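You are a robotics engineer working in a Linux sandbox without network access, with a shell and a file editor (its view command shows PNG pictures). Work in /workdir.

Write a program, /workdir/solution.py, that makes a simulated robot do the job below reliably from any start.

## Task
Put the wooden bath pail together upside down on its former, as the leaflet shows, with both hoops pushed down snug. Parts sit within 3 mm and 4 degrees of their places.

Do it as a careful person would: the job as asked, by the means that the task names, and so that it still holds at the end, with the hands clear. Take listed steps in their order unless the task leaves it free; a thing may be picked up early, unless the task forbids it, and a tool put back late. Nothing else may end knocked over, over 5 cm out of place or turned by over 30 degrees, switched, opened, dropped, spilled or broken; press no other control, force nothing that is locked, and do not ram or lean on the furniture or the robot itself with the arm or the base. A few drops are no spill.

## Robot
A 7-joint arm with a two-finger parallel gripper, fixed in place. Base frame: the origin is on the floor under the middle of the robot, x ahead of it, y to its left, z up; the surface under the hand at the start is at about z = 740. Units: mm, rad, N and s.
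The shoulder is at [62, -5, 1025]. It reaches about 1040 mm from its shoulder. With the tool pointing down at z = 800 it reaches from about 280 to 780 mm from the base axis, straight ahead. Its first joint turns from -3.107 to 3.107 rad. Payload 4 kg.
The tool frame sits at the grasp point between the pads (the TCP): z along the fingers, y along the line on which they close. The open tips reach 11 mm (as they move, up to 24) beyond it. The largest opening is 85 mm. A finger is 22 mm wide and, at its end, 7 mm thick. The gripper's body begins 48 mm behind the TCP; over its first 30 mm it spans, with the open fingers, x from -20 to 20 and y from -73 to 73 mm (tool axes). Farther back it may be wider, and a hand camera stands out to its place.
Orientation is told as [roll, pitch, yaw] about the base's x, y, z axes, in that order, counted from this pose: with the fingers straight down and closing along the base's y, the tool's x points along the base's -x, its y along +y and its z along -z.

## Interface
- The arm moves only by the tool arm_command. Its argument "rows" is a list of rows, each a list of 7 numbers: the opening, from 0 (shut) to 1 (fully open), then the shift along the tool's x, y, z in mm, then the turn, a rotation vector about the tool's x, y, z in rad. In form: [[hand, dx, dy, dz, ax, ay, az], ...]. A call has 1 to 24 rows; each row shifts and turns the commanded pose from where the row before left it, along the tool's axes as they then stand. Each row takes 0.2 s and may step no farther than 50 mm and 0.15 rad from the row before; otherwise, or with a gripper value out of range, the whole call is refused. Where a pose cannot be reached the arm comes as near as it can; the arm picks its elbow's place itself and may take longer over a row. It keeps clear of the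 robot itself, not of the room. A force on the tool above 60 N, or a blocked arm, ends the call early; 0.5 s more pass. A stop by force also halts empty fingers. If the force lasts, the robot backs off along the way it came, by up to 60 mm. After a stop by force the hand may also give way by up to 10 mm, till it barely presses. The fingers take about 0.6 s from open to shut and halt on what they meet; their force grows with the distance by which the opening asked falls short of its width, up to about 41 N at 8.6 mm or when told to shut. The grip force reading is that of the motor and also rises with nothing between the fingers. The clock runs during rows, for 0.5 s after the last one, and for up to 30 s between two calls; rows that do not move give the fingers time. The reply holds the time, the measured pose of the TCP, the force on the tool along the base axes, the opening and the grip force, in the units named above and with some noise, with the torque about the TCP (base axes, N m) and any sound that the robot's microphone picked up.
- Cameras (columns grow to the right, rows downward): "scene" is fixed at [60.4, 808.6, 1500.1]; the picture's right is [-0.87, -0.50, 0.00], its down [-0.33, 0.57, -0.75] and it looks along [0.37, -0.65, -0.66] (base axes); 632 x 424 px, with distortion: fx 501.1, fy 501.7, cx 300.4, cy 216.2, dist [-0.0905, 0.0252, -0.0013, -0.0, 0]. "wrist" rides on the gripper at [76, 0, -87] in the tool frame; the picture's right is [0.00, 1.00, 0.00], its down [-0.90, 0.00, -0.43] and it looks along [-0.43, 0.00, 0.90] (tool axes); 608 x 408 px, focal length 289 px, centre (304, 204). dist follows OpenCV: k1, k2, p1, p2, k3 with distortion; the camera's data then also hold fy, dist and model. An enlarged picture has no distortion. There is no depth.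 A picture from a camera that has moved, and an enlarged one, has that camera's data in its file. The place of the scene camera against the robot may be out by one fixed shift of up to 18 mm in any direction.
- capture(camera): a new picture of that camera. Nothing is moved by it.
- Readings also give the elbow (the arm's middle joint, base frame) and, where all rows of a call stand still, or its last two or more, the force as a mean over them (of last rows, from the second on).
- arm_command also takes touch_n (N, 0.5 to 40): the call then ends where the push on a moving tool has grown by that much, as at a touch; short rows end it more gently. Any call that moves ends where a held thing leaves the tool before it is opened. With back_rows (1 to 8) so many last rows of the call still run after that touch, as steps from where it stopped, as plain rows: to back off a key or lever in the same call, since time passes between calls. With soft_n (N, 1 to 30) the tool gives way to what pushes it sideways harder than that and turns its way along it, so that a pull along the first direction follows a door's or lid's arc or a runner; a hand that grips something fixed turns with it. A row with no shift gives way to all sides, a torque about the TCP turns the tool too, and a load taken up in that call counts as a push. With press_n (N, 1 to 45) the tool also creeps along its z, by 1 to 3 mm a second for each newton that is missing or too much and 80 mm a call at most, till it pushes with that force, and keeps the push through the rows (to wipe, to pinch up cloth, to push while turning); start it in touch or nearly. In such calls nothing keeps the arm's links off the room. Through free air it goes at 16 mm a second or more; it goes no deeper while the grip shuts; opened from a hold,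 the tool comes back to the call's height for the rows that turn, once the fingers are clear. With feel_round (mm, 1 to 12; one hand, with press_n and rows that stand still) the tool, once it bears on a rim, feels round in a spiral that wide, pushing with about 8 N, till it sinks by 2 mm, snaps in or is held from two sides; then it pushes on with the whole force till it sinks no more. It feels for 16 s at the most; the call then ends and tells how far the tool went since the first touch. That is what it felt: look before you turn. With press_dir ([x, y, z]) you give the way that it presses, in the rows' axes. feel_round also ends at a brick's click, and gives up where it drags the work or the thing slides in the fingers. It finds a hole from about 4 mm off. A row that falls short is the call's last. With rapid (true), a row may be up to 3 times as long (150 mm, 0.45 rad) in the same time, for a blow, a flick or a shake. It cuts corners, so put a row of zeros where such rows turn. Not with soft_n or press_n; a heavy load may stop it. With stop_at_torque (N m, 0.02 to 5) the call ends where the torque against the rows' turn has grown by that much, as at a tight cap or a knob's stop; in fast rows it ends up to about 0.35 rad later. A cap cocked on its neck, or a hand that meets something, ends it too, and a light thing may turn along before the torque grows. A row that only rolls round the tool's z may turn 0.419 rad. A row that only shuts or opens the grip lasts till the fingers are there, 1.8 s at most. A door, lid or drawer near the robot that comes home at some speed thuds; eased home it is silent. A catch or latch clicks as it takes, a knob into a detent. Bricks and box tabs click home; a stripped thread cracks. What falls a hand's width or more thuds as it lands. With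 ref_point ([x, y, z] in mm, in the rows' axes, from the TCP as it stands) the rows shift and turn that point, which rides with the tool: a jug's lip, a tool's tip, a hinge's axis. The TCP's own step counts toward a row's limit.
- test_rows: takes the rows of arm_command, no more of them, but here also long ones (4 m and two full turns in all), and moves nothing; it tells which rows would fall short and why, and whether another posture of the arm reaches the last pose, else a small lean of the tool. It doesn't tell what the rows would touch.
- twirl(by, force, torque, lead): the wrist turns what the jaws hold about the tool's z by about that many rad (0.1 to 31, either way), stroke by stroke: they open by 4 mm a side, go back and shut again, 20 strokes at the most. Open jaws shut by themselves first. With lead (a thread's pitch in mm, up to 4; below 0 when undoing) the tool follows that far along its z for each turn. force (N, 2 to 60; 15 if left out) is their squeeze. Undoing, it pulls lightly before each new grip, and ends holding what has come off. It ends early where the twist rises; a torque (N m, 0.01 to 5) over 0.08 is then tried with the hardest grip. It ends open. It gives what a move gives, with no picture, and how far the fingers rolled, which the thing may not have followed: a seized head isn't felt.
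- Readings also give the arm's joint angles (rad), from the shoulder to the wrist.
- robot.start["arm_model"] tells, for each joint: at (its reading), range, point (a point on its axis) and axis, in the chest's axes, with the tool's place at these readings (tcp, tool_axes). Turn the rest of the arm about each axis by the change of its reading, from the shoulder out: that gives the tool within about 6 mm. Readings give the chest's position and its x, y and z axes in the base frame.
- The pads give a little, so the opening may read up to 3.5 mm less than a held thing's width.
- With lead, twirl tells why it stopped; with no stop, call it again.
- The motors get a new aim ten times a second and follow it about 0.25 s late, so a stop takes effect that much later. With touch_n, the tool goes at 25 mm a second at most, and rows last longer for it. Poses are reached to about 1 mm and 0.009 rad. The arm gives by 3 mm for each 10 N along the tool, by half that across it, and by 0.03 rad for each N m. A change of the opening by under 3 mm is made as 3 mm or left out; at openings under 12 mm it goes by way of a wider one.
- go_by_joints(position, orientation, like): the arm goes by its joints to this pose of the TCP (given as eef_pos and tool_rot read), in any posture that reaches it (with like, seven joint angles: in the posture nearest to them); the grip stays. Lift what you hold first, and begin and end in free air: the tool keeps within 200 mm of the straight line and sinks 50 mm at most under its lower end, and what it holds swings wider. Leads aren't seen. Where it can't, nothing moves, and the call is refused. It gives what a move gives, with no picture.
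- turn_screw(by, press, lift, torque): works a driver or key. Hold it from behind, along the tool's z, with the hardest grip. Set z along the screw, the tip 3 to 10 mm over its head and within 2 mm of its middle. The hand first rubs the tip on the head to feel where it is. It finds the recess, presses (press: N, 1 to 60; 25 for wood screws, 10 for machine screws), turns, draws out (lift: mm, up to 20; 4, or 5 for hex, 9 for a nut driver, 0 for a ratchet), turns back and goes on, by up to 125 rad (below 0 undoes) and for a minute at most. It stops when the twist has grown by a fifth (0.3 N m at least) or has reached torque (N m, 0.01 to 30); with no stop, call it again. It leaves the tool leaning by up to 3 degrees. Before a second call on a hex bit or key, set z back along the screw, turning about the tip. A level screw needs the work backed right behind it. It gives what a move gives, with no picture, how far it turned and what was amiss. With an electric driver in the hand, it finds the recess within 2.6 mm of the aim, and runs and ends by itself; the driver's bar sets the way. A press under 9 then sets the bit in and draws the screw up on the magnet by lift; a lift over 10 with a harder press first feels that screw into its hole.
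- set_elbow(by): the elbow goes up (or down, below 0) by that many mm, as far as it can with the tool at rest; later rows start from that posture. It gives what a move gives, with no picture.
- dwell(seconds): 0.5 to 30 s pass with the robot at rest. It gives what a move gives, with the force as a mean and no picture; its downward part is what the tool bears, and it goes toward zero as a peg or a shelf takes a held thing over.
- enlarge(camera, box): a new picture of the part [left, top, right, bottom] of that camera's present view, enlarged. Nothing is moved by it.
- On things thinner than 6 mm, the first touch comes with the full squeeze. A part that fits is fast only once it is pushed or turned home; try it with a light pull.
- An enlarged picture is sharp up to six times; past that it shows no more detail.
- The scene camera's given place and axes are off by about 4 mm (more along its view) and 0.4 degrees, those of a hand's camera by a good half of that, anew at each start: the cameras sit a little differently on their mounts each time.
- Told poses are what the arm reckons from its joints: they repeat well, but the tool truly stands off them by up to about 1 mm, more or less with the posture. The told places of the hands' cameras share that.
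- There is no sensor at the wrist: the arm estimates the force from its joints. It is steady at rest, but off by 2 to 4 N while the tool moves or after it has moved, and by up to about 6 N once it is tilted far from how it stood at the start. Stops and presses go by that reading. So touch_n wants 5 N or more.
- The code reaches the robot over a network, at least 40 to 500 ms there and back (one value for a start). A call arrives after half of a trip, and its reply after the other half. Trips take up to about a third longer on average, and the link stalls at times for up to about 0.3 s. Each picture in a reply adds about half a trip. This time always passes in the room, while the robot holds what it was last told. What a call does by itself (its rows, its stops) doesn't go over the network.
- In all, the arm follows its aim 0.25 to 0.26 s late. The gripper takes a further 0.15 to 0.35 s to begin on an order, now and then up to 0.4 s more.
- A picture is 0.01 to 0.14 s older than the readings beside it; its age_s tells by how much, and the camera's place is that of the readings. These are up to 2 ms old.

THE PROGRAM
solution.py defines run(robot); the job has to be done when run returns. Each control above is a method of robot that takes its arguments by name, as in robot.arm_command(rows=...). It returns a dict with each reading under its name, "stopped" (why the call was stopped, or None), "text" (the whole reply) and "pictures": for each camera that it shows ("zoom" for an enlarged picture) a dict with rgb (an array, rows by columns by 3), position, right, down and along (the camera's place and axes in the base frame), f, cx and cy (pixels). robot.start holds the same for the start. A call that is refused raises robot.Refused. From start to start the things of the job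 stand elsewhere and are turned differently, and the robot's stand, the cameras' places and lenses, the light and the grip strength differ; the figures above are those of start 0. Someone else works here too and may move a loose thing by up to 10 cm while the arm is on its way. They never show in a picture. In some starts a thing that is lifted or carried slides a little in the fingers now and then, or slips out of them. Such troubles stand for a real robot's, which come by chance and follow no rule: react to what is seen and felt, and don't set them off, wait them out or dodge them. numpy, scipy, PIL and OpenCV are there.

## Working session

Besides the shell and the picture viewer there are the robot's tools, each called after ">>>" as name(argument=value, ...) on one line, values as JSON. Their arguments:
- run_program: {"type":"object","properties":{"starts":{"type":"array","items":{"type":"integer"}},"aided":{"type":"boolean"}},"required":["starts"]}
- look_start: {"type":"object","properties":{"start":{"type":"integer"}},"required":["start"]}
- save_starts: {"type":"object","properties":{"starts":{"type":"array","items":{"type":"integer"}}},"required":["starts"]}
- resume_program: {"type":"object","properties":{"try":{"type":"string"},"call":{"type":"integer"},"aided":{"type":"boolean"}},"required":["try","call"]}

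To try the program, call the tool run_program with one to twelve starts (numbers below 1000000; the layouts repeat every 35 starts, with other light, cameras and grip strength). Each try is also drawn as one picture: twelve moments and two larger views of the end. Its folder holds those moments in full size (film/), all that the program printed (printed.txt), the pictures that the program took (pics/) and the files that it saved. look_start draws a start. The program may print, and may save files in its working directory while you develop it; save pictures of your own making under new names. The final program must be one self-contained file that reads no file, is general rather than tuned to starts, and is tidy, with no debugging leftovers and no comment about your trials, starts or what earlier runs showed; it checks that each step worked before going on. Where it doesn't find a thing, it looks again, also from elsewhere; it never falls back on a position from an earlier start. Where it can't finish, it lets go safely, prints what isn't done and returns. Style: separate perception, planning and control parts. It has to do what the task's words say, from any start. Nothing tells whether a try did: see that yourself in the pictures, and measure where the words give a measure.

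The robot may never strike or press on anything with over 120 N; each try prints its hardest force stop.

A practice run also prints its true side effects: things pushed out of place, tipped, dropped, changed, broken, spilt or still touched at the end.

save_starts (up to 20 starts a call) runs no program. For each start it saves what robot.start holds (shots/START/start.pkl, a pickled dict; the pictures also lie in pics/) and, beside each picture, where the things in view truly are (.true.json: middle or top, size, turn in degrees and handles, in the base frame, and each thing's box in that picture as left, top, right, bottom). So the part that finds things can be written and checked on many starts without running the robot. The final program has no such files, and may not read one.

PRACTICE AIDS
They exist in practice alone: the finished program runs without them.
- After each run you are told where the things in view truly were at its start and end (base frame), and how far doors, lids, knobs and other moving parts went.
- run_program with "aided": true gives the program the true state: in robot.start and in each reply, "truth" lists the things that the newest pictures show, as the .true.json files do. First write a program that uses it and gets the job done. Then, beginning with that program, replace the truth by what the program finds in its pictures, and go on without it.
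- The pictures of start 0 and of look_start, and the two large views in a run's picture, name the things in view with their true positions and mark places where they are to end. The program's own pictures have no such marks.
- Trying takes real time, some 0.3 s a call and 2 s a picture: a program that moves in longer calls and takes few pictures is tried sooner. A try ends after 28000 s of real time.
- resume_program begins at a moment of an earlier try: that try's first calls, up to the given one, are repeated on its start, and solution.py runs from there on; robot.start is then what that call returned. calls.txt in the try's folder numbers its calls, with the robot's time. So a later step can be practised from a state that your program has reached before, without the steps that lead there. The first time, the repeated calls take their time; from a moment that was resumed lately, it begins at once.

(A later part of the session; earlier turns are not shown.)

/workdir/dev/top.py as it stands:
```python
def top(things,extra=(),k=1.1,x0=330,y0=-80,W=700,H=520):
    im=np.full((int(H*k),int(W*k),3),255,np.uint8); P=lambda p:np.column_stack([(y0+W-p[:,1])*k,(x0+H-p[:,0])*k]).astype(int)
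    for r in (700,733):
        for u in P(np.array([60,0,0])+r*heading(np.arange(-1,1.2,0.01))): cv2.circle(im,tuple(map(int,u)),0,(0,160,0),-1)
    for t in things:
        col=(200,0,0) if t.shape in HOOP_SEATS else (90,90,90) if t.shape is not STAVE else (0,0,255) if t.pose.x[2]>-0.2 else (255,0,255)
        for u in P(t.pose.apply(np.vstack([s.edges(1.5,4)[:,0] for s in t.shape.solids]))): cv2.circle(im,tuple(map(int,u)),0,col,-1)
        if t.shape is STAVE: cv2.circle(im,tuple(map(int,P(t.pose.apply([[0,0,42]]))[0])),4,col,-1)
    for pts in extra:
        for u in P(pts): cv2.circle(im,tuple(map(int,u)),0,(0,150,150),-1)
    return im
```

```bash
cd /workdir && cat src/f_plan.py
```

```text
# =============================================================================================
# Planning: the grips and ways that there are for each part
# =============================================================================================

CRUISE = TABLE_Z + 145          # what hangs no lower than this passes over all the parts
WELL_INSIDE = 150.0             # a load is lifted high only so far in from the boards' front
BESIDE_FORMER = 135.0           # a stave nearer than this to the former's middle may be in the way


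@dataclass(eq=False)
class Way:
    """Poses of the tool from free air to a goal, and the posture at the first of them."""
    poses: list
    cost: float = 0.0
    joints: np.ndarray = None

    goal = property(lambda self: self.poses[-1])


@dataclass(eq=False)
class Grip:
    """A way to a thing, the jaws' opening on it and when they hold, and the thing's pose in the tool then."""
    way: Way
    opening: float
    width: float
    held: Pose
    leeway: float = 2.0
    closing: tuple = (0,)       # the openings asked for, one after another
    sink: float = 0.0           # how far the fingertips are pressed on the board


def clearance(body, poses, things):
    """The least distance of a body's points, at any of the poses, from the things and the table."""
    points = np.vstack([pose.apply(body) for pose in poses])
    middle, reach = (points.min(0) + points.max(0)) / 2, np.linalg.norm(np.ptp(points, axis=0)) / 2
    near = [thing for thing in things if thing.distance(middle[None], reach + 25)[0] < reach + 25]
    return min([points[:, 2].min() - TABLE_Z] + [thing.distance(points).min() for thing in near])


def between(poses, step=12.0):
    """The poses, with more of them in the gaps."""
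    return [poses[0]] + [a.towards(b, share) for a, b in zip(poses, poses[1:])
                         for share in np.linspace(0, 1, int(a.gap(b)[0] / step) + 2)[1:]]


def viewpoints(camera, target, distance, leans):
    """Poses of the empty hand from which the camera looks at the target, at these leans off the vertical."""
    eye = Pose.from_axes(0 * Z, camera.told.y, camera.sight).R
    sides = heading(deg(np.arange(0, 360, 30)))
    sights = [np.sin(lean) * side - np.cos(lean) * Z for lean in leans for side in (sides if lean else sides[:1])]
    tools = [camera.aimed(Pose.from_axes(target, down, sight).R @ eye.T, target, distance)
             for sight in sights for down in sides]
    return [tool for tool in tools if tool.z[2] < -0.8 and tool.p[2] > CRUISE]


def lifting_ways(world, tool, held):
    """Ways, to be gone backwards, that take the load in from the table's edge while it is still low."""
    inward = max(world.front() + WELL_INSIDE - tool.apply(held.p)[0], 0)
    return [Way([tool.shifted(lift * Z + share * inward * (X + aside * Y)), tool.shifted(lift * Z)],
                lift / 5 + abs(aside) + 30 * (1 - share))
            for lift, aside, share in product((14, 25, 39, 55, 80, 110), (0, -0.4, 0.4, -0.8, 0.8), (1, 0.6, 0.35))]


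# The bottom is taken by its rim where that overhangs, and slid to the former's middle afterwards.

def bottom_grips(world, bottom):
    """Grips on the rim; slanted fingers tip the bottom up as they shut. It is best if they point to the former,
    as the hand need not turn then."""
    face, grips = bottom.pose.z, []
    radii = heading(deg(np.arange(0, 360, 10))) @ bottom.pose.R.T
    for inward, slant, swing, side in product(radii, (9, 16), (0, 25, -25), (1, -1)):
        way_in = rot(face * deg(swing)) @ inward
        flush = Pose.from_axes(bottom.pose.apply(5 * Z) - 60 * inward - 17 * way_in, side * face, way_in)
        tool = flush.turned(np.cross(face, way_in) * deg(slant), bottom.pose.p + PEDESTAL_RADIUS * way_in)
        before = tool.shifted(-40 * way_in)
        cost = angle_between(inward, -world.off_centre(bottom)) / 2 + (slant - 9) / 3 + abs(swing) / 10
        opening = 4 * slant + 16
        grips.append(Grip(Way([before.shifted(95 * Z), before, tool], cost), opening, 10, flush.inv() @ bottom.pose,
                          4, (*range(opening - 14, 20, -14), 14, 0)))
    return grips


def bottom_ways(world, held):
    """Ways to lay the held bottom on the former, short of its middle by what the lower finger needs."""
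    hand, ways = held.inv(), []
    short = max(100 - np.linalg.norm(hand.p[:2]), 0)
    for angle, more in product(deg(np.arange(0, 360, 10)), (0, 4)):
        turn = Pose(R=rot(Z * (angle - bearing(hand.p))))
        tool = Pose(world.on_former(short + more, angle, FORMER_TOP + 0.5).p) @ turn @ hand
        ways.append(Way([tool.shifted(25 * Z), tool.shifted(12 * Z), tool], more))
    return ways


def centring_ways(world, bottom):
    """Ways on which the two fingertips, 40 mm apart, push the bottom to the former's middle."""
    stop = np.sqrt(BOTTOM_RADIUS ** 2 - 20 ** 2) + PAD_HALF_WIDTH - 0.1
    ways = []
    for aside, side in product(deg([0, -12, 12, -25, 25, -50, 50]), (1, -1)):
        place = world.on_former(stop, bearing(world.off_centre(bottom)) + aside, FORMER_TOP + 2 + tip_reach(40))
        tool = Pose.from_axes(place.p, side * place.y, -Z)
        before = tool.shifted(place.x * (world.radius(bottom) + 9))
        ways.append(Way([before.shifted(50 * Z), before, tool], 10 * abs(aside)))
    return ways


# A stave goes on the former held by its faces at the narrow end. One that lies is first
# taken by its edges and stood against a rail of the rack.

def face_grips(stave):
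    """Grips on the narrow end. A leaning stave may be taken with more upright fingers, which right it as they shut."""
    grips = []
    slanted = [(0, 12, 10), (18, -3, 7), (18, 8, 7), (35, 10, 4.5), (55, 17, 4.5), (70, 15.5, 8)]
    holds = [(0, 0, 10), (0, 0, 6.5), (0, 0, 5), *slanted, *((-swing, -across, depth) for swing, across, depth in slanted)]
    for (swing, across, depth), side in product(holds, (1, -1)):
        bend = rot(Z * across / 77)
        tip = bend @ [76.25 + SLOPE * depth, 0, 50 - depth] - STAVE_RADIUS * X
        down = bend @ rot(OUT_OF_STAVE * deg(-swing)) @ -ALONG_STAVE
        hold = Pose.from_axes(tip - down * tip_reach(10), side * bend @ OUT_OF_STAVE, down)
        tool = stave.pose @ hold
        slant = np.arcsin(np.clip(tool.y[2], -0.25, 0.25))
        righting = tool.turned(unit(np.cross(Z, tool.y)) * slant, stave.pose.apply(tip))
        cost = abs(swing) / 12 + abs(across) / 6 + (10 - depth) / 2
        for (tool, more), opening in product([(tool, 0)] + [(righting, 3)] * bool(abs(slant) > deg(3)), (30, 20)):
            way = Way([tool.shifted(-62 * tool.z), tool.shifted(-22 * tool.z), tool], cost + more + 0.15 * (30 - opening))
            grips.append(Grip(way, opening, 9.3, hold.inv()))
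    return grips


def edge_grips(stave, floor, leans, spots=(6, 18, -6, 30, -18, 40, -30, -40)):
    """Grips across the stave at these spots along it, as deep as the floor allows, leaning towards its narrow end."""
    stave = stave.at(stave.pose.shifted(-Z * min(clearance(STAVE.skin, [stave.pose], floor), 0)))
    shares = np.linspace(0, 1, 101)
    ridges = [stave.pose.apply(STAVE_WALL.place(np.column_stack([np.ones(101), np.full(101, side), shares])))
              for side in (0, 1)]
    up, along = stave.pose.R @ OUT_OF_STAVE, stave.pose.R @ ALONG_STAVE
    level = unit(np.cross(along, Z))
    rolls = (0,) if abs(stave.pose.y[2]) < 0.04 else (0, 0.5, 1)
    depths, grips = np.arange(-6, 10.1, 0.2), []
    for lean, spot, roll in product(leans, spots, rolls):
        across = unit((1 - roll) * stave.pose.y + roll * level * np.sign(level @ stave.pose.y))
        ends = [ridge[50 + spot] for ridge in ridges]
        width = abs((ends[1] - ends[0]) @ across)
        down = -np.cos(deg(lean)) * np.sign(up[2]) * up - np.sin(deg(lean)) * along
        tool = Pose.from_axes(np.mean(ends, 0), across, down - across * (down @ across))
        tips = tool.apply(list(product((-11, 0, 11), np.outer((-1, 1), width / 2 + np.array([0, 6, 12])).ravel(), [0])))
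        sunk = tips + depths[:, None, None] * tool.z
        gaps = np.min([sunk[..., 2] - TABLE_Z] + [board.distance(sunk) for board in floor], (0, 2))
        tool = tool.shifted(tool.z * (depths[np.argmax(np.r_[gaps[1:], 0] < 0.2)] - tip_reach(width)))
        bite = min(np.minimum(tip_reach(width) - z, PAD_HALF_WIDTH - np.abs(x)).max()
                   for x, _, z in (tool.local(ridge).T for ridge in ridges))
        cost = abs(lean - leans[0]) / 20 + abs(spot - 4) / 14 + 0.3 * roll + max(5 - bite, 0)
        for tool, (play, more) in product((tool, tool.turned(np.pi * tool.z)), ((11, 0), (6, 1))):
            if bite > 1.8 and tool.z[2] < -0.5:
                way = Way([tool.shifted(-70 * tool.z), tool.shifted(-25 * tool.z), tool], cost + more)
                grips.append(Grip(way, round(width + play), width, tool.inv() @ stave.pose, 0.9, (width - 4.5,), 0.8))
    return grips


def seating_way(world, held, tuck):
    """Down outside the next place, in between the neighbours, and into the groove with the foot tucked in a little."""
    place = world.next_place()
    place = place.turned(place.y * tuck / 100, place.apply(50 * Z))
    poses = [place.shifted(out * place.x + up * Z) @ held.inv() for out, up in ((9, 128), (9, 30), (8, 9), (0.5, 8), (0.6, 0))]
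    lift = max(1.2 - clearance(hand_points(15), poses[-1:], world.all(BOTTOM)), 0.8)
    return Way(poses[:-1] + [poses[-1].shifted(lift * Z)], lift)


def standing_ways(rack, held):
    """Ways that stand the held stave on the rack with its hollow side against a tall rail."""
    ways = []
    for rail, side, x in product(TALL_RAILS, (1, -1), np.arange(-126, 127, 21)):
        place = rack.pose @ Pose((x, rail + side * 8.5, 50.8), rot(Z * side * np.pi / 2) @ rot(Y * deg(0.5)))
        steps = [(5, 90), (5, 40), (3, 15), (0, 14), (0, 0)]
        ways.append(Way([place.shifted(out * place.x + up * Z) @ held.inv() for out, up in steps],
                        abs(x) / 100 - rail / 60))
    return ways


def lowering_way(tool, cost=0.0):
    return Way([tool.shifted(70 * Z), tool.shifted(20 * Z), tool], cost)


def burden(stave, world):
    """How much it would disturb loose staves and hoops to lift this stave."""
    others = [thing for thing in world.loose() + world.all(*HOOP_SEATS) if thing is not stave]
    lifted = [stave.pose.shifted(Z * lift) for lift in (5, 12, 25, 50)]
    covered = [other for other in others if clearance(STAVE.skin, lifted, [other]) < -1]
    leaning = [other for other in others if other.shape is STAVE and overlap(stave, other) > -0.99
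               and deg(6) < angle_between(other.pose.z, Z) and other.pose.z[2] < stave.pose.z[2] and stave.pose.z[2] > 0.5]
    return 30 * len(covered) + 15 * len(leaning)


def pressing_tools(stave, others):
    """Poses of the nearly shut fingers on the stave's upper face, edge or end that have room, each with its lean."""
    spots = (6.2, 0, 0), (-1, 25, 0), (-2.5, 0, 50), (-2, 0, 0), (-1, -25, 0), (6, 0, -50)
    up = stave.pose.R[2] * [1.7, 1, 1.3]
    spot = stave.pose.apply(spots[np.argmax(np.r_[up, -up])])
    for lean, way, side in product((0, 12, 24, 36), heading(deg(np.arange(0, 360, 30))), (1, -1)):
        tool = Pose.from_axes(spot, side * np.cross(Z, way), np.tan(deg(lean)) * way - Z)
        tool = tool.shifted(tool.x * np.sign(tool.x @ way) * PAD_HALF_WIDTH * (lean > 0) - tool.z * tip_reach(12))
        if (lean or side > 0) and clearance(hand_points(12), [tool], others) > 2:
            yield tool, lean


def dragging_ways(world, stave, kin, tried):
    """Ways down on the stave and along, that drag it to where there is more room and the arm reaches it.
    Those like the slides that were tried from here cost more."""
    others, boards = world.obstacles(stave), world.all(RACK, TRAY)
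    loose = [thing for thing in others if thing.shape is not TRAY]
    sides = stave.pose.apply(list(product([0], (-34, 34), (-10, 20)))) * [1, 1, 0] + (TABLE_Z + 24) * Z
    front, stuck, weight, slides = world.front(), max(depth_in(stave, others), 0), burden(stave, world), []
    for slide in [length * way for length in (35, 60, 90) for way in heading(deg(np.arange(0, 360, 15)))]:
        end = stave.at(stave.pose.shifted(slide))
        if clearance(STAVE.core, between([stave.pose, end.pose]), others) > 0.5 - stuck:
            room = min(thing.distance(sides + slide, 14).min() for thing in loose)
            off_board = min(board.distance(end.pose.p[None] * [1, 1, 0] + TABLE_Z * Z, 90)[0] for board in boards)
            too_far = np.linalg.norm((end.pose.p - kin.shoulder)[:2]) - 0.92 * (kin.upper_arm + kin.forearm)
            hemmed = np.maximum([too_far / 12, (170 - world.radius(end)) / 6, (front + 50 - end.pose.p[0]) / 3], 0).sum()
            repeats = sum(np.exp(-2 * angle_between(slide, other) ** 2) for other in tried)
            slides.append((weight + np.linalg.norm(slide) / 60 - room / 4 + off_board / 15 + hemmed + 8 * repeats, slide))
    return [Way([tool.shifted(-60 * tool.z), tool.shifted(8 * Z), tool, tool.shifted(slide)], cost + lean / 24)
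            for tool, lean in pressing_tools(stave, others) for cost, slide in sorted(slides, key=lambda s: s[0])[:12]]


# A hoop is taken by its wall, let go round the staves' ends and pushed down with a corner of the shut fingers.

def hoop_grips(hoop):
    wall, grips = hoop.shape.solids[0], []
    for angle, slant, swing, side in product(deg(np.arange(0, 360, 15)), (5, 0, -5), (0, 10, -10, 20, -20), (1, -1)):
        out = heading(angle)
        tip = out * (wall.outer[0] + wall.inner[0]) / 2 + Z * (2.5 + 11 * abs(np.sin(deg(swing))))
        down = rot(out * deg(swing)) @ (out * SLOPE - Z)
        hold = Pose.from_axes(tip - down * tip_reach(3), side * out, down)
        tool = hoop.pose @ hold.turned(np.cross(Z, out) * deg(5 - slant), tip + 5 * Z)
        for opening, cost in ((22, 0), (14, 1.5)):
            way = Way([tool.shifted(-85 * tool.z), tool.shifted(-26 * tool.z), tool],
                      cost + (5 - slant) / 4 + abs(swing) / 8)
            grips.append(Grip(way, opening, 3.5, hold.inv(), 1.2))
    return grips


def hoop_ways(world, held):
    """Ways that bring the held hoop level round the staves' ends, with the fingertips just above them."""
    tips = held.local([(x, y, tip_reach(14)) for x in (-11, 11) for y in (-14, 14)])
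    tools = [world.on_former(0, angle, 100 + 1.3 - tips[:, 2].min()) @ held.inv() for angle in deg(np.arange(0, 360, 10))]
    return [Way([tool.shifted(45 * Z), tool.shifted(12 * Z), tool]) for tool in tools]


def pushing_ways(world, hoop, angle, height):
    """Ways along the staves that push the hoop's upper edge down to this height, at about this bearing."""
    ways = []
    for aside, lean, side in product(deg(np.arange(-90, 91, 15)), (13, 18), (1, -1)):
        corner = world.on_former(PAIL_RADIUS + 1.2 - SLOPE * height, angle + aside, height)
        out, up = corner.x, corner.R @ ALONG_STAVE
        rise = max(hoop.pose.apply(hoop.shape.bounds[1][2] * Z + PAIL_RADIUS * hoop.pose.R.T @ out)[2] - corner.p[2], 0)
        tool = Pose.from_axes(corner.p, side * corner.y, -Z - out * np.tan(deg(lean)))
        tool = tool.shifted(tool.x * np.sign(tool.x @ out) * PAD_HALF_WIDTH - tool.z * tip_reach(0))
        steps = [(130 - height, 8), (rise + 14, 5), (rise + 5, 0), (0, 0)]
        ways.append(Way([tool.shifted(along * up + off * out) for along, off in steps], 4 * abs(aside) + (lean - 13) / 5))
    return ways


# =============================================================================================
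# Planning: choosing among them
# =============================================================================================

class Planner:
    """Chooses ways that the arm can follow from its posture() and that keep clear of the things."""

    def __init__(self, kin, world, posture):
        self.kin, self.world, self.posture = kin, world, posture
        self.mishaps = []       # the goals of ways that went wrong; their like is tried last
        self.drags = []         # where staves have been dragged from, each with the slide that was tried

    def mishaps_at(self, point, within):
        return [pose for pose in self.mishaps if np.linalg.norm(pose.p - point) < within]

    def reachable(self, ways):
        """Those of the ways that the arm can follow, also from well above, the cheapest first."""
        if not ways:
            return []
        kin = self.kin
        for way in ways:
            way.poses[0] = kin.drawn_in(way.poses[0])
        track, good = kin.follow([[kin.raised(way.poses[0], -70 * Z[None], CRUISE + 110), *way.poses] for way in ways])
        for way, postures in zip(ways, track):
            way.joints = postures[1]
            strain = np.maximum(np.abs(postures[:, 4]).max() - 1.3, 0) + 3 * np.maximum(0.5 - postures[:, 3].min(), 0)
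            repeats = sum(way.goal.gap(pose)[1] < deg(7) for pose in self.mishaps_at(way.goal.p, 20))
            way.cost += 0.1 * turning_time(self.posture(), way.joints) + strain + 2 * repeats
        return sorted([way for way, ok in zip(ways, good) if ok], key=lambda way: way.cost)

    def first_free(self, ways, body, things, leeway):
        """The best of the ways along which the body keeps clear of the things, or None."""
        return next((way for way in self.reachable(ways) if clearance(body, [way.goal], things) > leeway
                     and clearance(body, between(way.poses), things) > leeway), None)

    def free_grips(self, grips, things):
        """Yields the grips that the arm reaches and the hand has room for, the best first."""
        by_way = {grip.way: grip for grip in grips}
        for way in self.reachable(list(by_way)):
            grip = by_way[way]
            hand = hand_points(grip.opening)
            if clearance(hand, [way.goal], things) > grip.leeway:
                if clearance(hand, between([self.kin.raised(way.poses[0], hand, CRUISE), *way.poses]), things) > grip.leeway:
                    yield grip

    def transit(self, start, way, body, load):
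        """Poses from above the start to above the way's first pose, and the posture there. A load does not
        swing out towards the table's edge on them, and the bottom goes low if there is room and little to turn."""
        kin, world = self.kin, self.world
        low = load and load.shape is BOTTOM and start.gap(way.poses[0])[1] < deg(35)
        for floor in CRUISE + np.array([-85, -60] * bool(low) + [0, 60, 130]):
            up, over = (kin.raised(pose, body, min(floor, CRUISE)) for pose in (start, way.poses[0]))
            ends, _ = kin.solve(np.array([up.p, over.p]), np.array([up.R, over.R]), [self.posture(), way.joints])
            poses = kin.swing(up, over, *ends, body[::6], floor)
            if load:
                x = np.array([pose.apply(load.pose.p)[0] for pose in poses])
                short = np.minimum(np.linspace(x[0], x[-1], len(x)), world.front() + WELL_INSIDE) - x
                poses = [kin.drawn_in(pose.shifted(gap * X)) if gap > 0 else pose for pose, gap in zip(poses, short)]
            if clearance(body[::6], poses[2:-2:2], world.obstacles() if floor < CRUISE else world.bounds()) > 8:
                break
        return [up, *poses[1:], over], ends[1]

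    def looks(self, tools, camera, body, count, steep):
        """Ways to some of the tool poses, whose sights are well spread and about steep off the vertical."""
        if not tools:
            return []
        track, good = self.kin.follow([[tool] for tool in tools])
        sights, upright = np.array([tool.R @ camera.sight for tool in tools]), np.array([-tool.z[2] for tool in tools])
        joints, chosen, spread = self.posture(), [], np.full(len(tools), 1.5 * steep)
        while len(chosen) < count and good.any():
            merit = (12 * spread - 8 * np.maximum(angle_between(sights, -Z) - steep, 0) + 4 * upright
                     - 0.6 * turning_time(joints, track[:, 0]))
            best = np.argmax(np.where(good, merit, -np.inf))
            good[best] = False
            if clearance(body, [tools[best]], self.world.obstacles()) > 12 and not self.mishaps_at(tools[best].p, 20):
                joints, spread = track[best, 0], np.minimum(spread, angle_between(sights, sights[best]))
                chosen.append(Way([tools[best]], joints=joints))
        return chosen

    def seating(self, held, opening, others):
        """The way that puts the held stave at its place, or None. After a mishap the foot is tucked in otherwise."""
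        world = self.world
        way = seating_way(world, held, (1.2, 2.4, 0)[len(self.mishaps_at(world.next_place().apply(60 * Z), 25)) % 3])
        seated = world.seated().values()
        strays = [thing for thing in others if thing.shape not in (FORMER, BOTTOM) and thing not in seated]
        if opening > MAX_OPENING / 2 or way.cost > 6 or clearance(held.apply(STAVE.skin), between(way.poses), strays) < 0:
            return None
        return self.first_free([way], hand_points(15), others, 0.5)

    def standing(self, held, opening, others):
        """The way that stands the held stave in the rack, or None."""
        ways = self.reachable(standing_ways(self.world.one(RACK), held))
        return next((way for way in ways if self.has_room(way, held, opening, others, 5)), None)

    def laying(self, held, opening, others):
        """The way that lays the held stave on a board, turned so that it can be stood up from there, or None."""
        lying = resting(STAVE, rot(Y * deg(95 if held.x[2] > 0 else -85)), TABLE_Z + BOARD + 0.3)
        hold, hand = held.inv(), hand_points(round(opening - 10))
        lying = lying.shifted(Z * max(TABLE_Z + BOARD + 0.5 - (lying @ hold).apply(hand)[:, 2].min(), 0))
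        if lying.p[2] > TABLE_Z + 30:
            return None
        again = edge_grips(Thing(STAVE, lying.shifted(-BOARD * Z)), [], (24,), (6,))[0].way
        loose = [thing for thing in others if thing.shape not in (RACK, TRAY)]
        spots = [board.pose.apply((x, y, 10)) for board in self.world.all(RACK, TRAY)
                 for x in np.arange(-90, 91, 30) for y in np.arange(-105, 106, 30)]
        ways = self.reachable([lowering_way(Pose(spot * [1, 1, 0], rot(Z * yaw)) @ lying @ hold,
                                            np.linalg.norm(spot - self.world.one(RACK).pose.p) / 100)
                               for spot in spots if min(thing.distance(spot[None], 60)[0] for thing in loose) > 42
                               for yaw in deg(np.arange(0, 360, 30))])
        before = {Way([way.goal @ held @ lying.inv() @ pose.shifted(BOARD * Z) for pose in again.poses], way.cost): way
                  for way in ways}
        return next((before[later] for later in self.reachable(list(before))
                     if self.has_room(before[later], held, opening, others, 0.4)
                     and clearance(hand_points(MAX_OPENING), [later.goal.shifted(4 * Z)], others) > 3), None)

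    def has_room(self, way, held, opening, others, leeway):
        """Whether the stave can be set down on this way, and the opened hand can back off."""
        hand, stave, raised = hand_points(opening), held.apply(STAVE.skin), self.kin.raised
        back = way.goal.shifted(-45 * way.goal.z)
        boards = self.world.all(RACK, TRAY)
        return (clearance(stave, [way.goal], boards) > -0.5
                and clearance(stave, between([way.goal, way.poses[0], raised(way.poses[0], stave, CRUISE)]),
                              [thing for thing in others if thing not in boards]) > 5
                and clearance(hand, [way.goal], others) > leeway
                and clearance(hand, between([way.poses[0], way.goal, back, raised(back, hand, CRUISE)], 25), others) > leeway)

    def setting_down(self, held, opening, may_seat):
        """The way that brings the held stave nearest to its place, or None."""
        plans = [self.seating] * may_seat + [self.standing, self.laying]
        return next(filter(None, (plan(held, opening, self.world.obstacles()) for plan in plans)), None)

    def rank(self, stave):
        """Lower for a stave that is better moved first: one beside the former, or one that is free and near."""
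        world, radius = self.world, self.world.radius(stave)
        return (burden(stave, world) + len(self.mishaps_at(stave.pose.p, 75)) + radius / 300 - stave.pose.z[2]
                - 12 * (radius < BESIDE_FORMER))

    def next_stave(self):
        """Which stave to move next, and the grip for it or else the way to drag it; or None."""
        world = self.world
        floor = world.all(RACK, TRAY, BOTTOM)
        means = [(0, face_grips, self.seating),
                 (8, lambda stave: edge_grips(stave, floor, (24, 36, 17, 50, 66, 0)), self.standing),
                 (10, face_grips, self.standing),
                 (12, lambda stave: edge_grips(stave, floor, (0, -10, -20, 24, -32, -45)), self.laying)]
        ranks = {stave: self.rank(stave) for stave in world.loose()}
        astray = [stave for stave in ranks if stave.pose.z[2] < 0.95 or world.radius(stave) < BESIDE_FORMER]
        options = [*product(ranks, means[:1]), *product(astray, means[1:])]
        for stave, (_, grips, plan) in sorted(options, key=lambda option: ranks[option[0]] + option[1][0]):
            others = world.obstacles(stave)
            for grip in islice(self.free_grips(grips(stave), others), 24):
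                if plan(grip.held, grip.opening, others):
                    return stave, grip
        return self.dragging([stave for stave in astray if abs(stave.pose.z[2]) < 0.8]) or self.dragging(astray or ranks)

    def dragging(self, staves):
        """Which of the staves to drag, and the way for that; or None."""
        drags = {}
        for stave in staves:
            tried = [slide for place, slide in self.drags if np.linalg.norm(place - stave.pose.p) < 15]
            drags.update(dict.fromkeys(dragging_ways(self.world, stave, self.kin, tried), stave))
        return next(((drags[way], way) for way in self.reachable(list(drags))
                     if clearance(hand_points(12), between(way.poses), self.world.obstacles(drags[way])) > 2), None)
```

```bash
cd /workdir && cat src/h_job.py
```

```text
# =============================================================================================
# The job: keeping track of the things
# =============================================================================================

TABLE_MIDDLE, TABLE_HALF = np.array([580.0, 80.0]), np.array([280.0, 560.0])    # where things are sought


def need(plan, what):
    if plan is None:
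        raise Setback(f"there is no way to {what}")
    return plan


class Watch:
    """Takes pictures, and keeps the world up to date with what they show."""

    def __init__(self, hand, world):
        self.hand, self.world = hand, world
        self.overviews = 0
        self.searches = 0       # for staves, one after another
        self.unfound = 0        # how many staves the last search left missing
        self.fresh = []         # the staves that have just been seen from close by
        self.doubts = []        # places where staves may no longer be as believed
        self.surprised = False  # whether something was not where it was believed to be, since the boards were checked

    missing = property(lambda self: STAVES - len(self.world.all(STAVE)))

    def doubt(self, place):
        self.doubts = [other for other in self.doubts if np.hypot(*(other - place)[:2]) > 60] + [place]

    def overview(self):
        """Views of the whole table, from other places each time."""
        aside = 70 * heading(2.4 * self.overviews) * (self.overviews > 0)
        self.overviews += 1
        spots = sorted([(560, 320, 750), (560, -170, 750)], key=lambda spot: abs(spot[1] - self.hand.arm.pose.p[1]))
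        return [view for spot in spots for view in self.hand.look(spot + aside, 330, 480, 2, deg(16))]

    def survey(self):
        """Finds the former, the boards, the bottom and the hoops anywhere on the table."""
        world, views = self.world, self.overview()
        former = find_former(views, TABLE_MIDDLE, TABLE_HALF)
        if former.support > 0.2:
            close = self.hand.look(former.pose.apply(60 * Z), 112, 290, 5)
            former = fit(former, close + views, ON_TOP_ROUND, (9, *FAR, 0.7), calibrate=True)
        found = [former]
        for shape in (RACK, TRAY):
            found.append(find_board(shape, views, TABLE_MIDDLE, TABLE_HALF, found))
        for thing, sure in zip(found, (SURE_FORMER, SURE_BOARD, SURE_BOARD)):
            if thing.support < sure:
                self.hand.camera.error = Pose()
                raise Setback(f"the {thing.shape.name} is not found")
        world.things = found
        self.hand.camera.board_hue = hue_of(world.all(RACK, TRAY), views)
        self.seek_rounds(views)

    def seek_rounds(self, views):
        """Finds those of the bottom and the hoops that are not on the former, from views of the whole table."""
        world = self.world
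        placed = [thing.shape for thing in world.things if world.radius(thing) < 60]
        shapes = [shape for shape in (BOTTOM, *HOOP_SEATS) if shape not in placed]
        for shape, thing in [(shape, self.seek_round(shape, views, TABLE_MIDDLE, TABLE_HALF)) for shape in shapes]:
            if thing is None or thing.support < SURE_ROUND:
                self.locate(shape)

    def check_boards(self):
        """Notes it if the former or a board has been moved; what was on a board is then sought anew."""
        self.surprised = False
        world, views = self.world, self.overview()
        self.check_former(views)
        boards = world.all(RACK, TRAY)
        for board in boards:
            others = [thing for thing in world.all(FORMER, RACK, TRAY) if thing is not board]
            seen = world.put(find_board_again(board, views, others, far=True))
            if board.shape is TRAY and (pedestal := world.one(PEDESTAL)):
                pedestal.pose = pedestal.pose.shifted(seen.pose.p - board.pose.p)
        if any(world.one(board.shape).pose.gap(board.pose)[0] > 4 for board in boards):
            world.forget(*world.loose())
            self.seek_rounds(views)

    def check_former(self, views):
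        """Notes where the former stands, and seeks it if the views do not show it where it was."""
        world, former = self.world, self.world.one(FORMER)
        whole = len(world.seated()) == STAVES
        guess = Thing(PAIL if whole else FORMER, former.pose)
        others = world.but(former, *(world.all(STAVE) if whole else ()))
        seen = fit(guess, views, (1.5, 1.5, *ON_TOP_ROUND[2:]), FAR[2:], others)
        if seen.support < SURE_FORMER or seen.pose.gap(former.pose)[0] > 3:
            views = self.hand.look(former.pose.apply(40 * Z), 210, 380, 3)
            seen = best_of([fit(guess, views, ON_TOP_ROUND, FAR, others), find_former(views, former.pose.p[:2], 130)])
            if seen.support < SURE_FORMER:
                raise Setback("the former is not found")
        shift = world.off_centre(seen)
        world.shift_former(shift)
        if np.linalg.norm(shift) > 3 and world.in_groove() and not world.hooped():
            self.doubt(seen.pose.p)
            raise Setback("the former has been moved with staves on it")

    def seek_round(self, shape, views, middle, half):
        """Notes the bottom or a hoop if the views show it."""
        world = self.world
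        world.forget(world.one(shape))
        thing = find_round(shape, views, middle, half, world.things)
        return world.put(thing) if thing.support > 0.3 else None

    def inspect(self, shape):
        """The bottom or a hoop, seen from close by where it was believed to be or near there; or None."""
        world = self.world
        for _ in range(2):
            thing = world.one(shape)
            if thing:
                views = self.hand.look(thing.pose.p + 10 * Z, 115, 290, 3)
                seen = fit_round(thing, views, world.but(thing))
                if seen.support > SURE_ROUND:
                    return world.put(seen)
                self.surprised = True
                self.seek_round(shape, views, thing.pose.p[:2], 110)
        world.forget(world.one(shape))
        return None

    def areas(self):
        """Yields views of the whole table, then of its parts from closer by, each with that part's middle and half size."""
        yield self.overview(), TABLE_MIDDLE, TABLE_HALF
        for thing in self.world.all(FORMER, RACK, TRAY):
            yield self.hand.look(thing.pose.p, 230, 400, 3, deg(24)), thing.pose.p[:2], 200

    def locate(self, shape):
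        """The bottom or a hoop, seen from close by; it is sought farther off if it is not where it was."""
        areas = self.areas()
        while not (thing := self.inspect(shape)):
            self.seek_round(shape, *need(next(areas, None), f"find the {shape.name}"))
        return thing

    def gauge(self, *shapes):
        """Measures from the side how these hoops sit on the pail."""
        world = self.world
        views = self.hand.look(world.on_former(0, 0, 50).p, 100, 270, 3, deg(50), (0.85, 1))
        self.check_former(views)
        for shape in shapes:
            hoop = find_on_pail(shape, views, world.one(FORMER))
            if hoop.support < SURE_ROUND:
                self.locate(shape)
                raise Setback(f"the {shape.name} is not round the staves")
            world.put(hoop)
        return views

    def review(self, middle, radius, count=3, guesses=()):
        """Checks the staves about a place against new views, and looks for those that are missing."""
        world = self.world
        views = self.hand.look((*middle[:2], 775), radius + 50, 230 + radius, count, deg(24))

        def near(thing, more=0):
            return np.linalg.norm((thing.pose.p - middle)[:2]) < radius + more

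        rack = world.one(RACK)
        if near(rack, 160):
            world.put(find_board_again(rack, views, world.but(rack)))
        for stave in filter(near, world.all(STAVE)):
            world.forget(stave)
            seen = find_again(stave, views, world.things)
            if seen:
                world.put(seen)
            else:
                self.surprised = True
        if self.missing and near(world.one(FORMER), STAVE_RADIUS):
            guesses = [*guesses, *filter(near, guess_on_former(views, world))]
        if self.missing:
            world.things += find_staves(views, middle[:2], radius, self.missing, world.obstacles(), guesses)
        world.align()
        self.fresh = list(filter(near, world.all(STAVE))) if radius < 100 else []

    def search_staves(self):
        """Looks for missing staves: on the rack, then all over the table, then at its parts from closer by."""
        world, rack = self.world, self.world.one(RACK)
        self.searches += 1
        if self.missing > 2:
            self.review(rack.pose.apply((-20, -50, 0)), 200, 4, [Thing(STAVE, rack.pose @ place) for place in RACK_PLACES])
        if self.missing:
            views = self.overview()
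            for guess in find_staves(views, TABLE_MIDDLE, TABLE_HALF, self.missing, world.obstacles(), (), LIKELY_STAVE):
                if self.missing:
                    self.review(guess.pose.p, 65, 3, [guess])
        spots = [TABLE_MIDDLE + TABLE_HALF * [x, y] for x in (-0.5, 0.3) for y in (-0.4, 0, 0.4, 0.8)]
        for spot in [world.one(FORMER).pose.p[:2], *sorted(spots, key=lambda spot: np.linalg.norm(spot - rack.pose.p[:2]))]:
            if self.missing:
                self.review(np.r_[spot, TABLE_Z], 150, 4)
        self.unfound = self.missing

    def confirm(self, thing):
        """From the hand's place over the thing: by how much it lies off where it was believed to be."""
        view = self.hand.picture(thing.pose.apply(thing.shape.skin))
        slack = (2, 2, 0.3, 0.02, 0.02, 0.04) if thing.shape is STAVE else (1, 1, 0.2, 0.003, 0.003, 1e-5)
        seen = fit(thing, [view], slack, FAR[2:], self.world.but(thing))
        distance, turn = seen.pose.gap(thing.pose)
        if seen.support < 0.35 or distance > 3.5 or turn > deg(5):
            raise Setback(f"the {thing.shape.name} is not where it was")
        return seen.pose @ thing.pose.inv()

    def check_load(self, over_former):
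        """Sees how the held thing sits in the fingers, and where the former is if the hand is over that."""
        hand, held = self.hand, self.hand.held
        view = hand.picture(held.pose.apply(held.shape.skin))
        seen = find_in_hand(held, view, self.world.things)
        if seen.support < SURE_HELD[held.shape]:
            raise Setback(f"the {held.shape.name} is not seen in the fingers")
        hand.load.thing = seen.at(view.tool.inv() @ seen.pose)
        if over_former:
            view = hand.picture(self.world.one(FORMER).pose.apply(FORMER.skin))
            view.load = [seen]
            self.check_former([view])

    def check_seat(self, stave):
        """From the hand's place over a stave that was just put in the groove, and from a step to the side:
        whether it stands at its place."""
        world, hand = self.world, self.hand
        views = [hand.picture(stave.pose.apply(STAVE.skin))]
        aside = hand.arm.aim.shifted(75 * stave.pose.x)
        if not hand.planner.reachable([Way([aside, aside])]):
            aside = hand.arm.aim.shifted(-60 * stave.pose.x)
        hand.move((FAST, aside), (FAST, aside))
        views.append(hand.picture(stave.pose.apply(STAVE.skin)))
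        others = world.but(stave)
        stave = world.put(judged(fit(stave, views, (3, 3, 3, 0.06, 0.06, 0.06), FAR[2:], others), views, others), stave)
        return stave.support > 0.6 and stave in world.seated().values()


# =============================================================================================
# The job: its steps and their order
# =============================================================================================

MOST_STEPS, MOST_SETBACKS, MOST_SEARCHES = 160, 30, 3


class Job:
    """Does the next step that is still open, as long as there is one."""

    def __init__(self, robot):
        self.world = World()
        self.hand = Hand(robot, self.world)
        self.arm, self.planner, self.watch = self.hand.arm, self.hand.planner, Watch(self.hand, self.world)
        self.ring_seen = False      # whether all the staves have been looked over on the former
        self.pushes = dict.fromkeys(HOOP_SEATS, 0)

    def pick(self, thing, grip):
        self.arm.opening = grip.opening
        self.hand.travel(grip.way)
        self.hand.take(thing, grip, self.watch.confirm(thing))

    def carry(self, plan, early=3.5):
        """Brings the load along the way that plan() gives, after a look at it from the way's first pose."""
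        hand = self.hand
        for _ in range(3):
            way = plan()
            hand.travel(way)
            self.watch.check_load(self.world.radius(hand.held) < 100)
            way = plan()
            if way.poses[0].gap(self.arm.aim)[0] < 25:
                break
        hand.travel(way)
        hand.descend(way, early)
        return way

    def take_round(self, shape):
        world, thing = self.world, self.watch.locate(shape)
        if self.watch.surprised or (self.on_top(thing) if shape is BOTTOM else world.round_staves(thing)):
            return
        if shape is BOTTOM and not world.one(PEDESTAL):
            world.put(Thing(PEDESTAL, Pose(thing.pose.p)))
        grips = bottom_grips(world, thing) if shape is BOTTOM else hoop_grips(thing)
        self.pick(thing, need(next(self.planner.free_grips(grips, world.obstacles(thing)), None), f"take the {shape.name}"))

    # The bottom

    def on_top(self, bottom):
        return abs(self.world.height(bottom) - FORMER_TOP) < 4 and self.world.radius(bottom) < 70

    def lay_bottom(self):
        world, hand = self.world, self.hand
        way = self.carry(lambda: need(self.planner.first_free(bottom_ways(world, hand.load.thing.pose), hand_points(22),
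                                                              world.obstacles(), 0.3), "lay the bottom down"))
        world.put(hand.held)
        hand.release(22, self.arm.aim.shifted(-35 * way.goal.z))
        self.watch.locate(BOTTOM)

    def centre_bottom(self):
        world, hand = self.world, self.hand
        bottom = world.one(BOTTOM)
        way = need(self.planner.first_free(centring_ways(world, bottom), hand_points(40), world.obstacles(bottom), 1.0),
                   "centre the bottom")
        self.arm.opening = 40
        hand.travel(way)
        self.watch.confirm(bottom)
        hand.descend(way)
        back = way.goal.towards(way.poses[1], 0.6)
        hand.move((SLOW, back), (STEADY, hand.raised(back)))
        world.put(bottom.at(bottom.pose.shifted(-world.off_centre(bottom))))
        self.watch.locate(BOTTOM)

    # The staves

    def move_stave(self):
        """Picks up the handiest stave, or drags one that cannot be gripped where it lies."""
        choice = self.planner.next_stave()
        if choice is None:
            self.world.forget(*self.world.loose())
        stave, plan = need(choice, "take a stave")
        if stave.pose.z[2] < 0.995 and stave not in self.watch.fresh:
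            self.watch.review(stave.pose.p, 65)
            return
        self.watch.fresh, self.watch.searches, self.ring_seen = [], 0, False
        if isinstance(plan, Grip):
            self.pick(stave, plan)
        else:
            self.drag(stave, plan)

    def drag(self, stave, way):
        arm, hand = self.arm, self.hand
        _, near, touch, end = way.poses
        self.planner.drags.append((stave.pose.p, end.p - touch.p))
        arm.opening = 12
        hand.travel(way)
        self.watch.confirm(stave)
        hand.move((STEADY, near))
        hand.ease_to(touch.shifted(-1.5 * Z))
        arm.move((SLOW, arm.aim.shifted(end.p - touch.p)), press_n=8, press_dir=(-Z @ touch.R).tolist())
        arm.aim = arm.pose
        hand.move((STEADY, hand.raised(arm.aim)))
        self.world.put(stave.at(stave.pose.shifted(end.p - touch.p)), stave)
        self.watch.review(end.p, 85)

    def set_stave_down(self):
        world, hand, load = self.world, self.hand, self.hand.load
        way = self.carry(lambda: need(self.planner.setting_down(load.thing.pose, load.grip.opening, not self.watch.doubts),
                                      "set the stave down"), 8)
        placed = hand.held
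        if world.radius(placed) > 90:
            world.put(placed)
            hand.release(load.grip.opening, way.goal.shifted(-45 * way.goal.z))
            self.watch.review(placed.pose.p, 50)
            return
        if self.arm.pose.p[2] > way.goal.p[2] + 2.2:
            self.watch.check_load(False)
            placed = hand.held
            if world.height(placed) > 52:
                raise Setback("the stave has not gone down into the groove")
        placed = world.put(placed.at(placed.pose.shifted(Z * (50 - world.height(placed)))))
        hand.release(15, way.goal.shifted(-24 * way.goal.z))
        self.arm.opening = 45
        hand.move((STEADY, way.goal.shifted(75 * Z)), (STEADY, way.goal.shifted(75 * Z)))
        if not self.watch.check_seat(placed):
            self.planner.mishaps.append(way.goal)
            self.watch.review(placed.pose.p, 65)

    def search_staves(self):
        self.watch.search_staves()
        if self.watch.missing and not self.world.loose():
            raise Setback("a stave is not found")

    def look_ring_over(self):
        self.watch.review(self.world.one(FORMER).pose.p, 100, 4)
        self.ring_seen = True

    # The hoops

    def lay_hoop(self):
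        world, hand, load = self.world, self.hand, self.hand.load
        shape = load.thing.shape
        self.carry(lambda: need(self.planner.first_free(hoop_ways(world, load.thing.pose), hand_points(14),
                                                        world.obstacles(*world.all(STAVE)), 0.3), f"lay the {shape.name} on"))
        world.put(Thing(shape, world.on_former(0, 0, HOOP_SEATS[shape])))
        hand.release(14, self.arm.aim.shifted(20 * Z))
        self.pushes[shape] = 0

    def push_hoop(self, shape):
        """Pushes the hoop down at three places, the highest first; harder each time that it is needed."""
        world, hand = self.world, self.hand
        if not self.pushes[shape]:
            self.watch.gauge(shape)
        hoop = world.one(shape)
        self.pushes[shape] += 1
        top = min(world.height(hoop), HOOP_SEATS[shape]) + shape.bounds[1][2] - self.pushes[shape]
        others = world.obstacles(hoop, *world.all(STAVE))
        self.arm.opening = 0
        for angle in bearing(hoop.pose.z) + deg([180, 60, 300]):
            way = need(self.planner.first_free(pushing_ways(world, hoop, angle, top), hand_points(0), others, 0.3),
                       f"push the {shape.name} down")
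            hand.travel(way)
            hand.descend(Way(way.poses[:-1]))
            hand.ease_to(way.goal, min(8 + 6 * self.pushes[shape], 30))
            hand.move((2 * SLOW, way.poses[1]), (STEADY, way.poses[0]))
        self.watch.gauge(*(shape for shape, pushes in self.pushes.items() if pushes))
        if not self.snug(shape):
            raise Setback(f"the {shape.name} is not down yet")

    def snug(self, shape):
        hoop = self.world.one(shape)
        return (self.pushes[shape] and self.world.height(hoop) < HOOP_SEATS[shape] + 1.5
                and angle_between(hoop.pose.z, Z) < deg(2))

    # Deciding

    def next_step(self):
        """What is still to do, and the action that goes towards it if there is one; None once the pail is done."""
        world, watch, load = self.world, self.watch, self.hand.load
        if not world.things:
            return "finding the parts", watch.survey
        if load and load.setbacks > 2:
            return f"the {load.thing.shape.name}", self.put_back
        if load:
            shape = load.thing.shape
            return f"the {shape.name}", {BOTTOM: self.lay_bottom, STAVE: self.set_stave_down}.get(shape, self.lay_hoop)
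        if watch.surprised:
            return "finding the parts", watch.check_boards
        if watch.doubts:
            return "the staves", lambda: watch.review(watch.doubts.pop(), 130)
        watch.unfound = min(watch.unfound, watch.missing)
        if watch.missing > watch.unfound or watch.missing and not world.loose():
            return "the staves", self.search_staves if watch.searches < MOST_SEARCHES else None
        bottom = world.one(BOTTOM)
        if bottom is None or not self.on_top(bottom):
            return "the bottom", lambda: self.take_round(BOTTOM)
        if world.radius(bottom) > 1.2 and not world.seated():
            return "the bottom", self.centre_bottom
        if world.loose():
            return "the staves", self.move_stave
        if not self.ring_seen:
            return "the staves", self.look_ring_over
        for shape in HOOP_SEATS:
            hoop = world.one(shape)
            if hoop is None or not world.round_staves(hoop):
                return f"the {shape.name}", lambda: self.take_round(shape)
            if not self.snug(shape):
                return f"the {shape.name}", lambda: self.push_hoop(shape)
        return None

    def put_back(self):
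        self.watch.doubt(self.hand.load.origin.p)
        self.hand.put_back()

    def recover(self):
        """Backs off to free air after a setback, and notes that things may have moved about there."""
        arm, hand = self.arm, self.hand
        self.planner.mishaps.append(hand.goal)
        if hand.load:
            hand.load.setbacks += 1
        if self.world.things and not self.ring_seen and (not hand.load or hand.load.thing.shape is STAVE):
            self.watch.doubt(arm.aim.p)
        self.watch.surprised = bool(self.world.things)
        self.ring_seen = self.ring_seen and (self.world.hooped() or bool(hand.load))
        back = arm.aim if hand.load else arm.aim.shifted(-20 * arm.aim.z)
        arm.move((2 * SLOW, back), (STEADY, hand.raised(back)))
        arm.untwist()

    def run(self):
        setbacks = 0
        self.arm.untwist()
        for _ in range(MOST_STEPS):
            step = self.next_step()
            if step is None or step[1] is None or setbacks == MOST_SETBACKS:
                break
            try:
                step[1]()
            except Setback as setback:
                print(f"Setback with {step[0]}: {setback}")
                setbacks += 1
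                self.recover()
        if self.hand.load:
            with suppress(Setback):
                self.hand.put_back()
        self.arm.move((STEADY, self.hand.raised(self.arm.aim).shifted(40 * Z)))
        print("The pail is together." if step is None else f"Not done: {step[0]} and what comes after.")


def run(robot):
    Job(robot).run()
```

```bash
cd /workdir && cat dev/rv.py dev/trace.py dev/sub.py
```

```text
exec(open('/workdir/dev/ds.py').read()); exec(open('/workdir/dev/top.py').read())
SH={x.name:x for x in (FORMER,RACK,TRAY,THIN_HOOP,BROAD_HOOP,BOTTOM,STAVE,PEDESTAL)}
st=pickle.load(open('/workdir/shots/0/start.pkl','rb')); kin=Kinematics(st)
import os
HUES=pickle.load(open('/workdir/dev/hues.pkl','rb')) if os.path.exists('/workdir/dev/hues.pkl') else {}
class RV:
    def __init__(s,run):
        s.dir=sorted(glob.glob(f'/workdir/runs/*{run}'))[-1]; s.d=pickle.load(open(s.dir+'/views.pkl','rb'))
    def cam(s,k):
        c=Camera.__new__(Camera); e=s.d[k]['cam']; c.told=Pose(*e[:2]); c.error=Pose(*e[2:]); c.focal=289.4; c.centre=np.array([304,204]); c.size=np.array([608,408]); c.board_hue=HUES.get(getattr(s,'dir','').split('start')[-1],23.3); return c
    def view(s,k,cam=None):
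        e=s.d[k]; P=Pose(*e['told'])
        return View(dict(rgb=cv2.imdecode(e['rgb'],1),f=e['f'],cx=e['c'][0]+.5,cy=e['c'][1]+.5,position=P.p,down=P.y,along=P.z),cam or s.cam(k),e['w'])
    def views(s,*ks):
        c=s.cam(ks[-1]); return [s.view(k,c) for k in ks]
    def world(s,k):
        w=World(); w.things=[Thing(SH[n],Pose(p,R)) for n,p,R in s.d[k]['world']]; return w
    def load(s,k):
        l=s.d[k]['load']; return l and Thing(SH[l[0]],Pose(*l[1:]))
    def show(s,ks,cols=3,w=500,over=True):
        ims=[]
        for k in ks:
            v=s.view(k); T=[t for t in s.world(k).things if t.shape not in (RACK,TRAY,PEDESTAL)]; l=s.load(k)
            ims.append(draw(v,(T+([l.at(v.tool@l.pose)] if l else [])) if over else [],1,s.world(k).all(RACK),crop=False))
        sheet(ims,'/workdir/v/a.png',cols,w,w*2//3,list(ks))
if __name__=='__main__' and len(sys.argv)>2 and sys.argv[0].endswith('rv.py'):
    RV(sys.argv[1]).show(eval(sys.argv[2]),*map(int,sys.argv[3:]))


# ---- development trace
import pickle as _pk, time as _tm, traceback as _tb
_LOG=open('trace.txt','w'); _J=[None]; _TR=[[]]; _VIEWS=[]
np.set_printoptions(suppress=True,precision=1,linewidth=200)
def _log(*a):
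    j=_J[0]; print(f"{j.arm.reading['t']:.0f}" if j else '',*a,file=_LOG,flush=True)
def _d(t):
    if t is None: return 'None'
    s=f"{t.shape.name}{t.pose.p} t{np.degrees(angle_between(t.pose.z,Z)):.1f} s{t.support:.2f}"
    if t.shape is STAVE and _J[0].world.one(FORMER) and _J[0].world.radius(t)<95: s+=f' r{_J[0].world.radius(t):.1f}'
    if t.shape is STAVE: s+=f" y{np.degrees(bearing(t.pose.x)):.0f}"+(' up' if t.pose.x[2]>0.3 else ' hollow' if t.pose.x[2]<-0.3 else '')
    key={'stave':'pail stave','thin hoop':'thin','broad hoop':'broad','bottom':'bottom','former':'former'}.get(t.shape.name)
    c=t.pose.apply([0,0,{'thin hoop':6,'broad hoop':10,'bottom':5,'former':31}.get(t.shape.name,0)])
    T=[x for x in _TR[0] if key and key in x['name']]
    if T:
        x=min(T,key=lambda x:np.linalg.norm(c-x['centre'])); s+=f" |e{c-x['centre']} t{x['tilt']} y{x['yaw']:.0f}"
    return s
class _Robot:
    def __init__(s,r): s._r=r; s.start=r.start; s.Refused=r.Refused; s.n=0
    def __getattr__(s,k):
        f=getattr(s._r,k)
        def g(**kw):
            r=f(**kw); s.n+=1
            if r.get('truth') and r.get('pictures'): _TR[0]=r['truth']
            if r.get('stopped'): _log('  STOP',s.n,k,r['stopped'][:70],r['eef_pos'],r['contact_force'],r['grip_width'])
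            if k in('set_elbow','go_by_joints'): _log('  ',k,_J[0].arm.joints.round(2).tolist(),'->',r['joint angles'])
            return r
        return g
def _wrap(cls,name,after=None,before=None):
    f=getattr(cls,name) if cls else globals()[name]
    def g(*a,**k):
        if before: before(*a,**k)
        r=f(*a,**k)
        if after: after(r,*a,**k)
        return r
    if cls: setattr(cls,name,g)
    else: globals()[name]=g
for _c,_ns in ((Job,'lay_bottom take_round set_stave_down drag centre_bottom move_stave search_staves lay_hoop push_hoop recover look_ring_over put_back'),(Watch,'survey review locate gauge overview check_boards')):
    for _n in _ns.split(): _wrap(_c,_n,before=lambda j,*a,_n=_n,**k:_log('==',_n,'call',j.hand.robot.n,'pic',len(_VIEWS),f'cpu{_tm.process_time():.0f}'))
_wrap(Watch,'survey',after=lambda r,j:[_log('  board',_d(t)) for t in j.world.things[:3]])
_wrap(Watch,'check_former',before=lambda j,v:_log('  former',(lambda f,s:f'd{(s.pose.p-f.pose.p)[:2]} s{s.support:.2f}')(j.world.one(FORMER),fit(j.world.one(FORMER),v,(1.5,1.5,*ON_TOP_ROUND[2:]),FAR[2:],j.world.but(j.world.one(FORMER))))))
_wrap(Hand,'ease_to',after=lambda r,h,g,*a:_log('  ease',r,h.arm.pose.p-g.p,'F',h.arm.force))
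_wrap(World,'put',after=lambda r,*a,**k:_log('  put',_d(r)))
_wrap(None,'find_staves',after=lambda r,*a,**k:[_log('  found',_d(t)) for t in r])
_wrap(None,'find_in_hand',after=lambda r,h,v,o:_log('  inhand',_d(r),'d',v.tool.R.T@(r.pose.p-h.pose.p),np.degrees(v.tool.R.T@rotvec(r.pose.R@h.pose.R.T))))
_wrap(Watch,'confirm',after=lambda r,j,t:_log('  confirm',_d(t.at(r@t.pose)),'d',(r@t.pose).p-t.pose.p))
_wrap(Hand,'take',before=lambda h,t,g,*a:_log('  take',f'open{g.opening} w{g.width:.1f} cost{g.way.cost:.1f} z',(100*g.way.goal.z).round(),'at',g.held.inv().p),after=lambda r,h,*a:_log('  holding',h.load.width,h.arm.width))
_wrap(Setback,'__init__',before=lambda s,m:_log('  SETBACK',m))
_print=print
def print(*a,**k):
    if 'file' in k or not str(a[0]).startswith('Setback'): _print(*a,**k)
_wrap(Hand,'picture',after=lambda v,h,p:_VIEWS.append(dict(rgb=cv2.imencode('.png',v.colour.astype(np.uint8))[1],told=(v.told.p,v.told.R),f=v.focal,c=v.centre,w=h.arm.width,truth=_TR[0],
    cam=(h.camera.told.p,h.camera.told.R,h.camera.error.p,h.camera.error.R),load=h.load and (h.load.thing.shape.name,h.load.thing.pose.p,h.load.thing.pose.R),
    world=[(t.shape.name,t.pose.p,t.pose.R) for t in h.world.things],q=h.arm.joints)))
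def run(robot):
    j=Job(_Robot(robot)); _J[0]=j
    try: j.run()
    except Exception: _log(_tb.format_exc()); print(_tb.format_exc()[-600:])
    _pk.dump(_VIEWS,open('views.pkl','wb')); print('t',round(j.arm.reading['t']),'calls',j.hand.robot.n,'pics',len(_VIEWS),'cpu',round(_tm.process_time()))
def sub(f, old, new):
    f='/workdir/src/'+f; s=open(f).read(); assert s.count(old)==1,(f,s.count(old),old[:60]); open(f,'w').write(s.replace(old,new))
def between(f, a, b, new):
    f='/workdir/src/'+f; s=open(f).read(); assert s.count(a)==1,(f,a); i=s.index(a); j=s.index(b,i+1); open(f,'w').write(s[:i]+new+s[j:])
```

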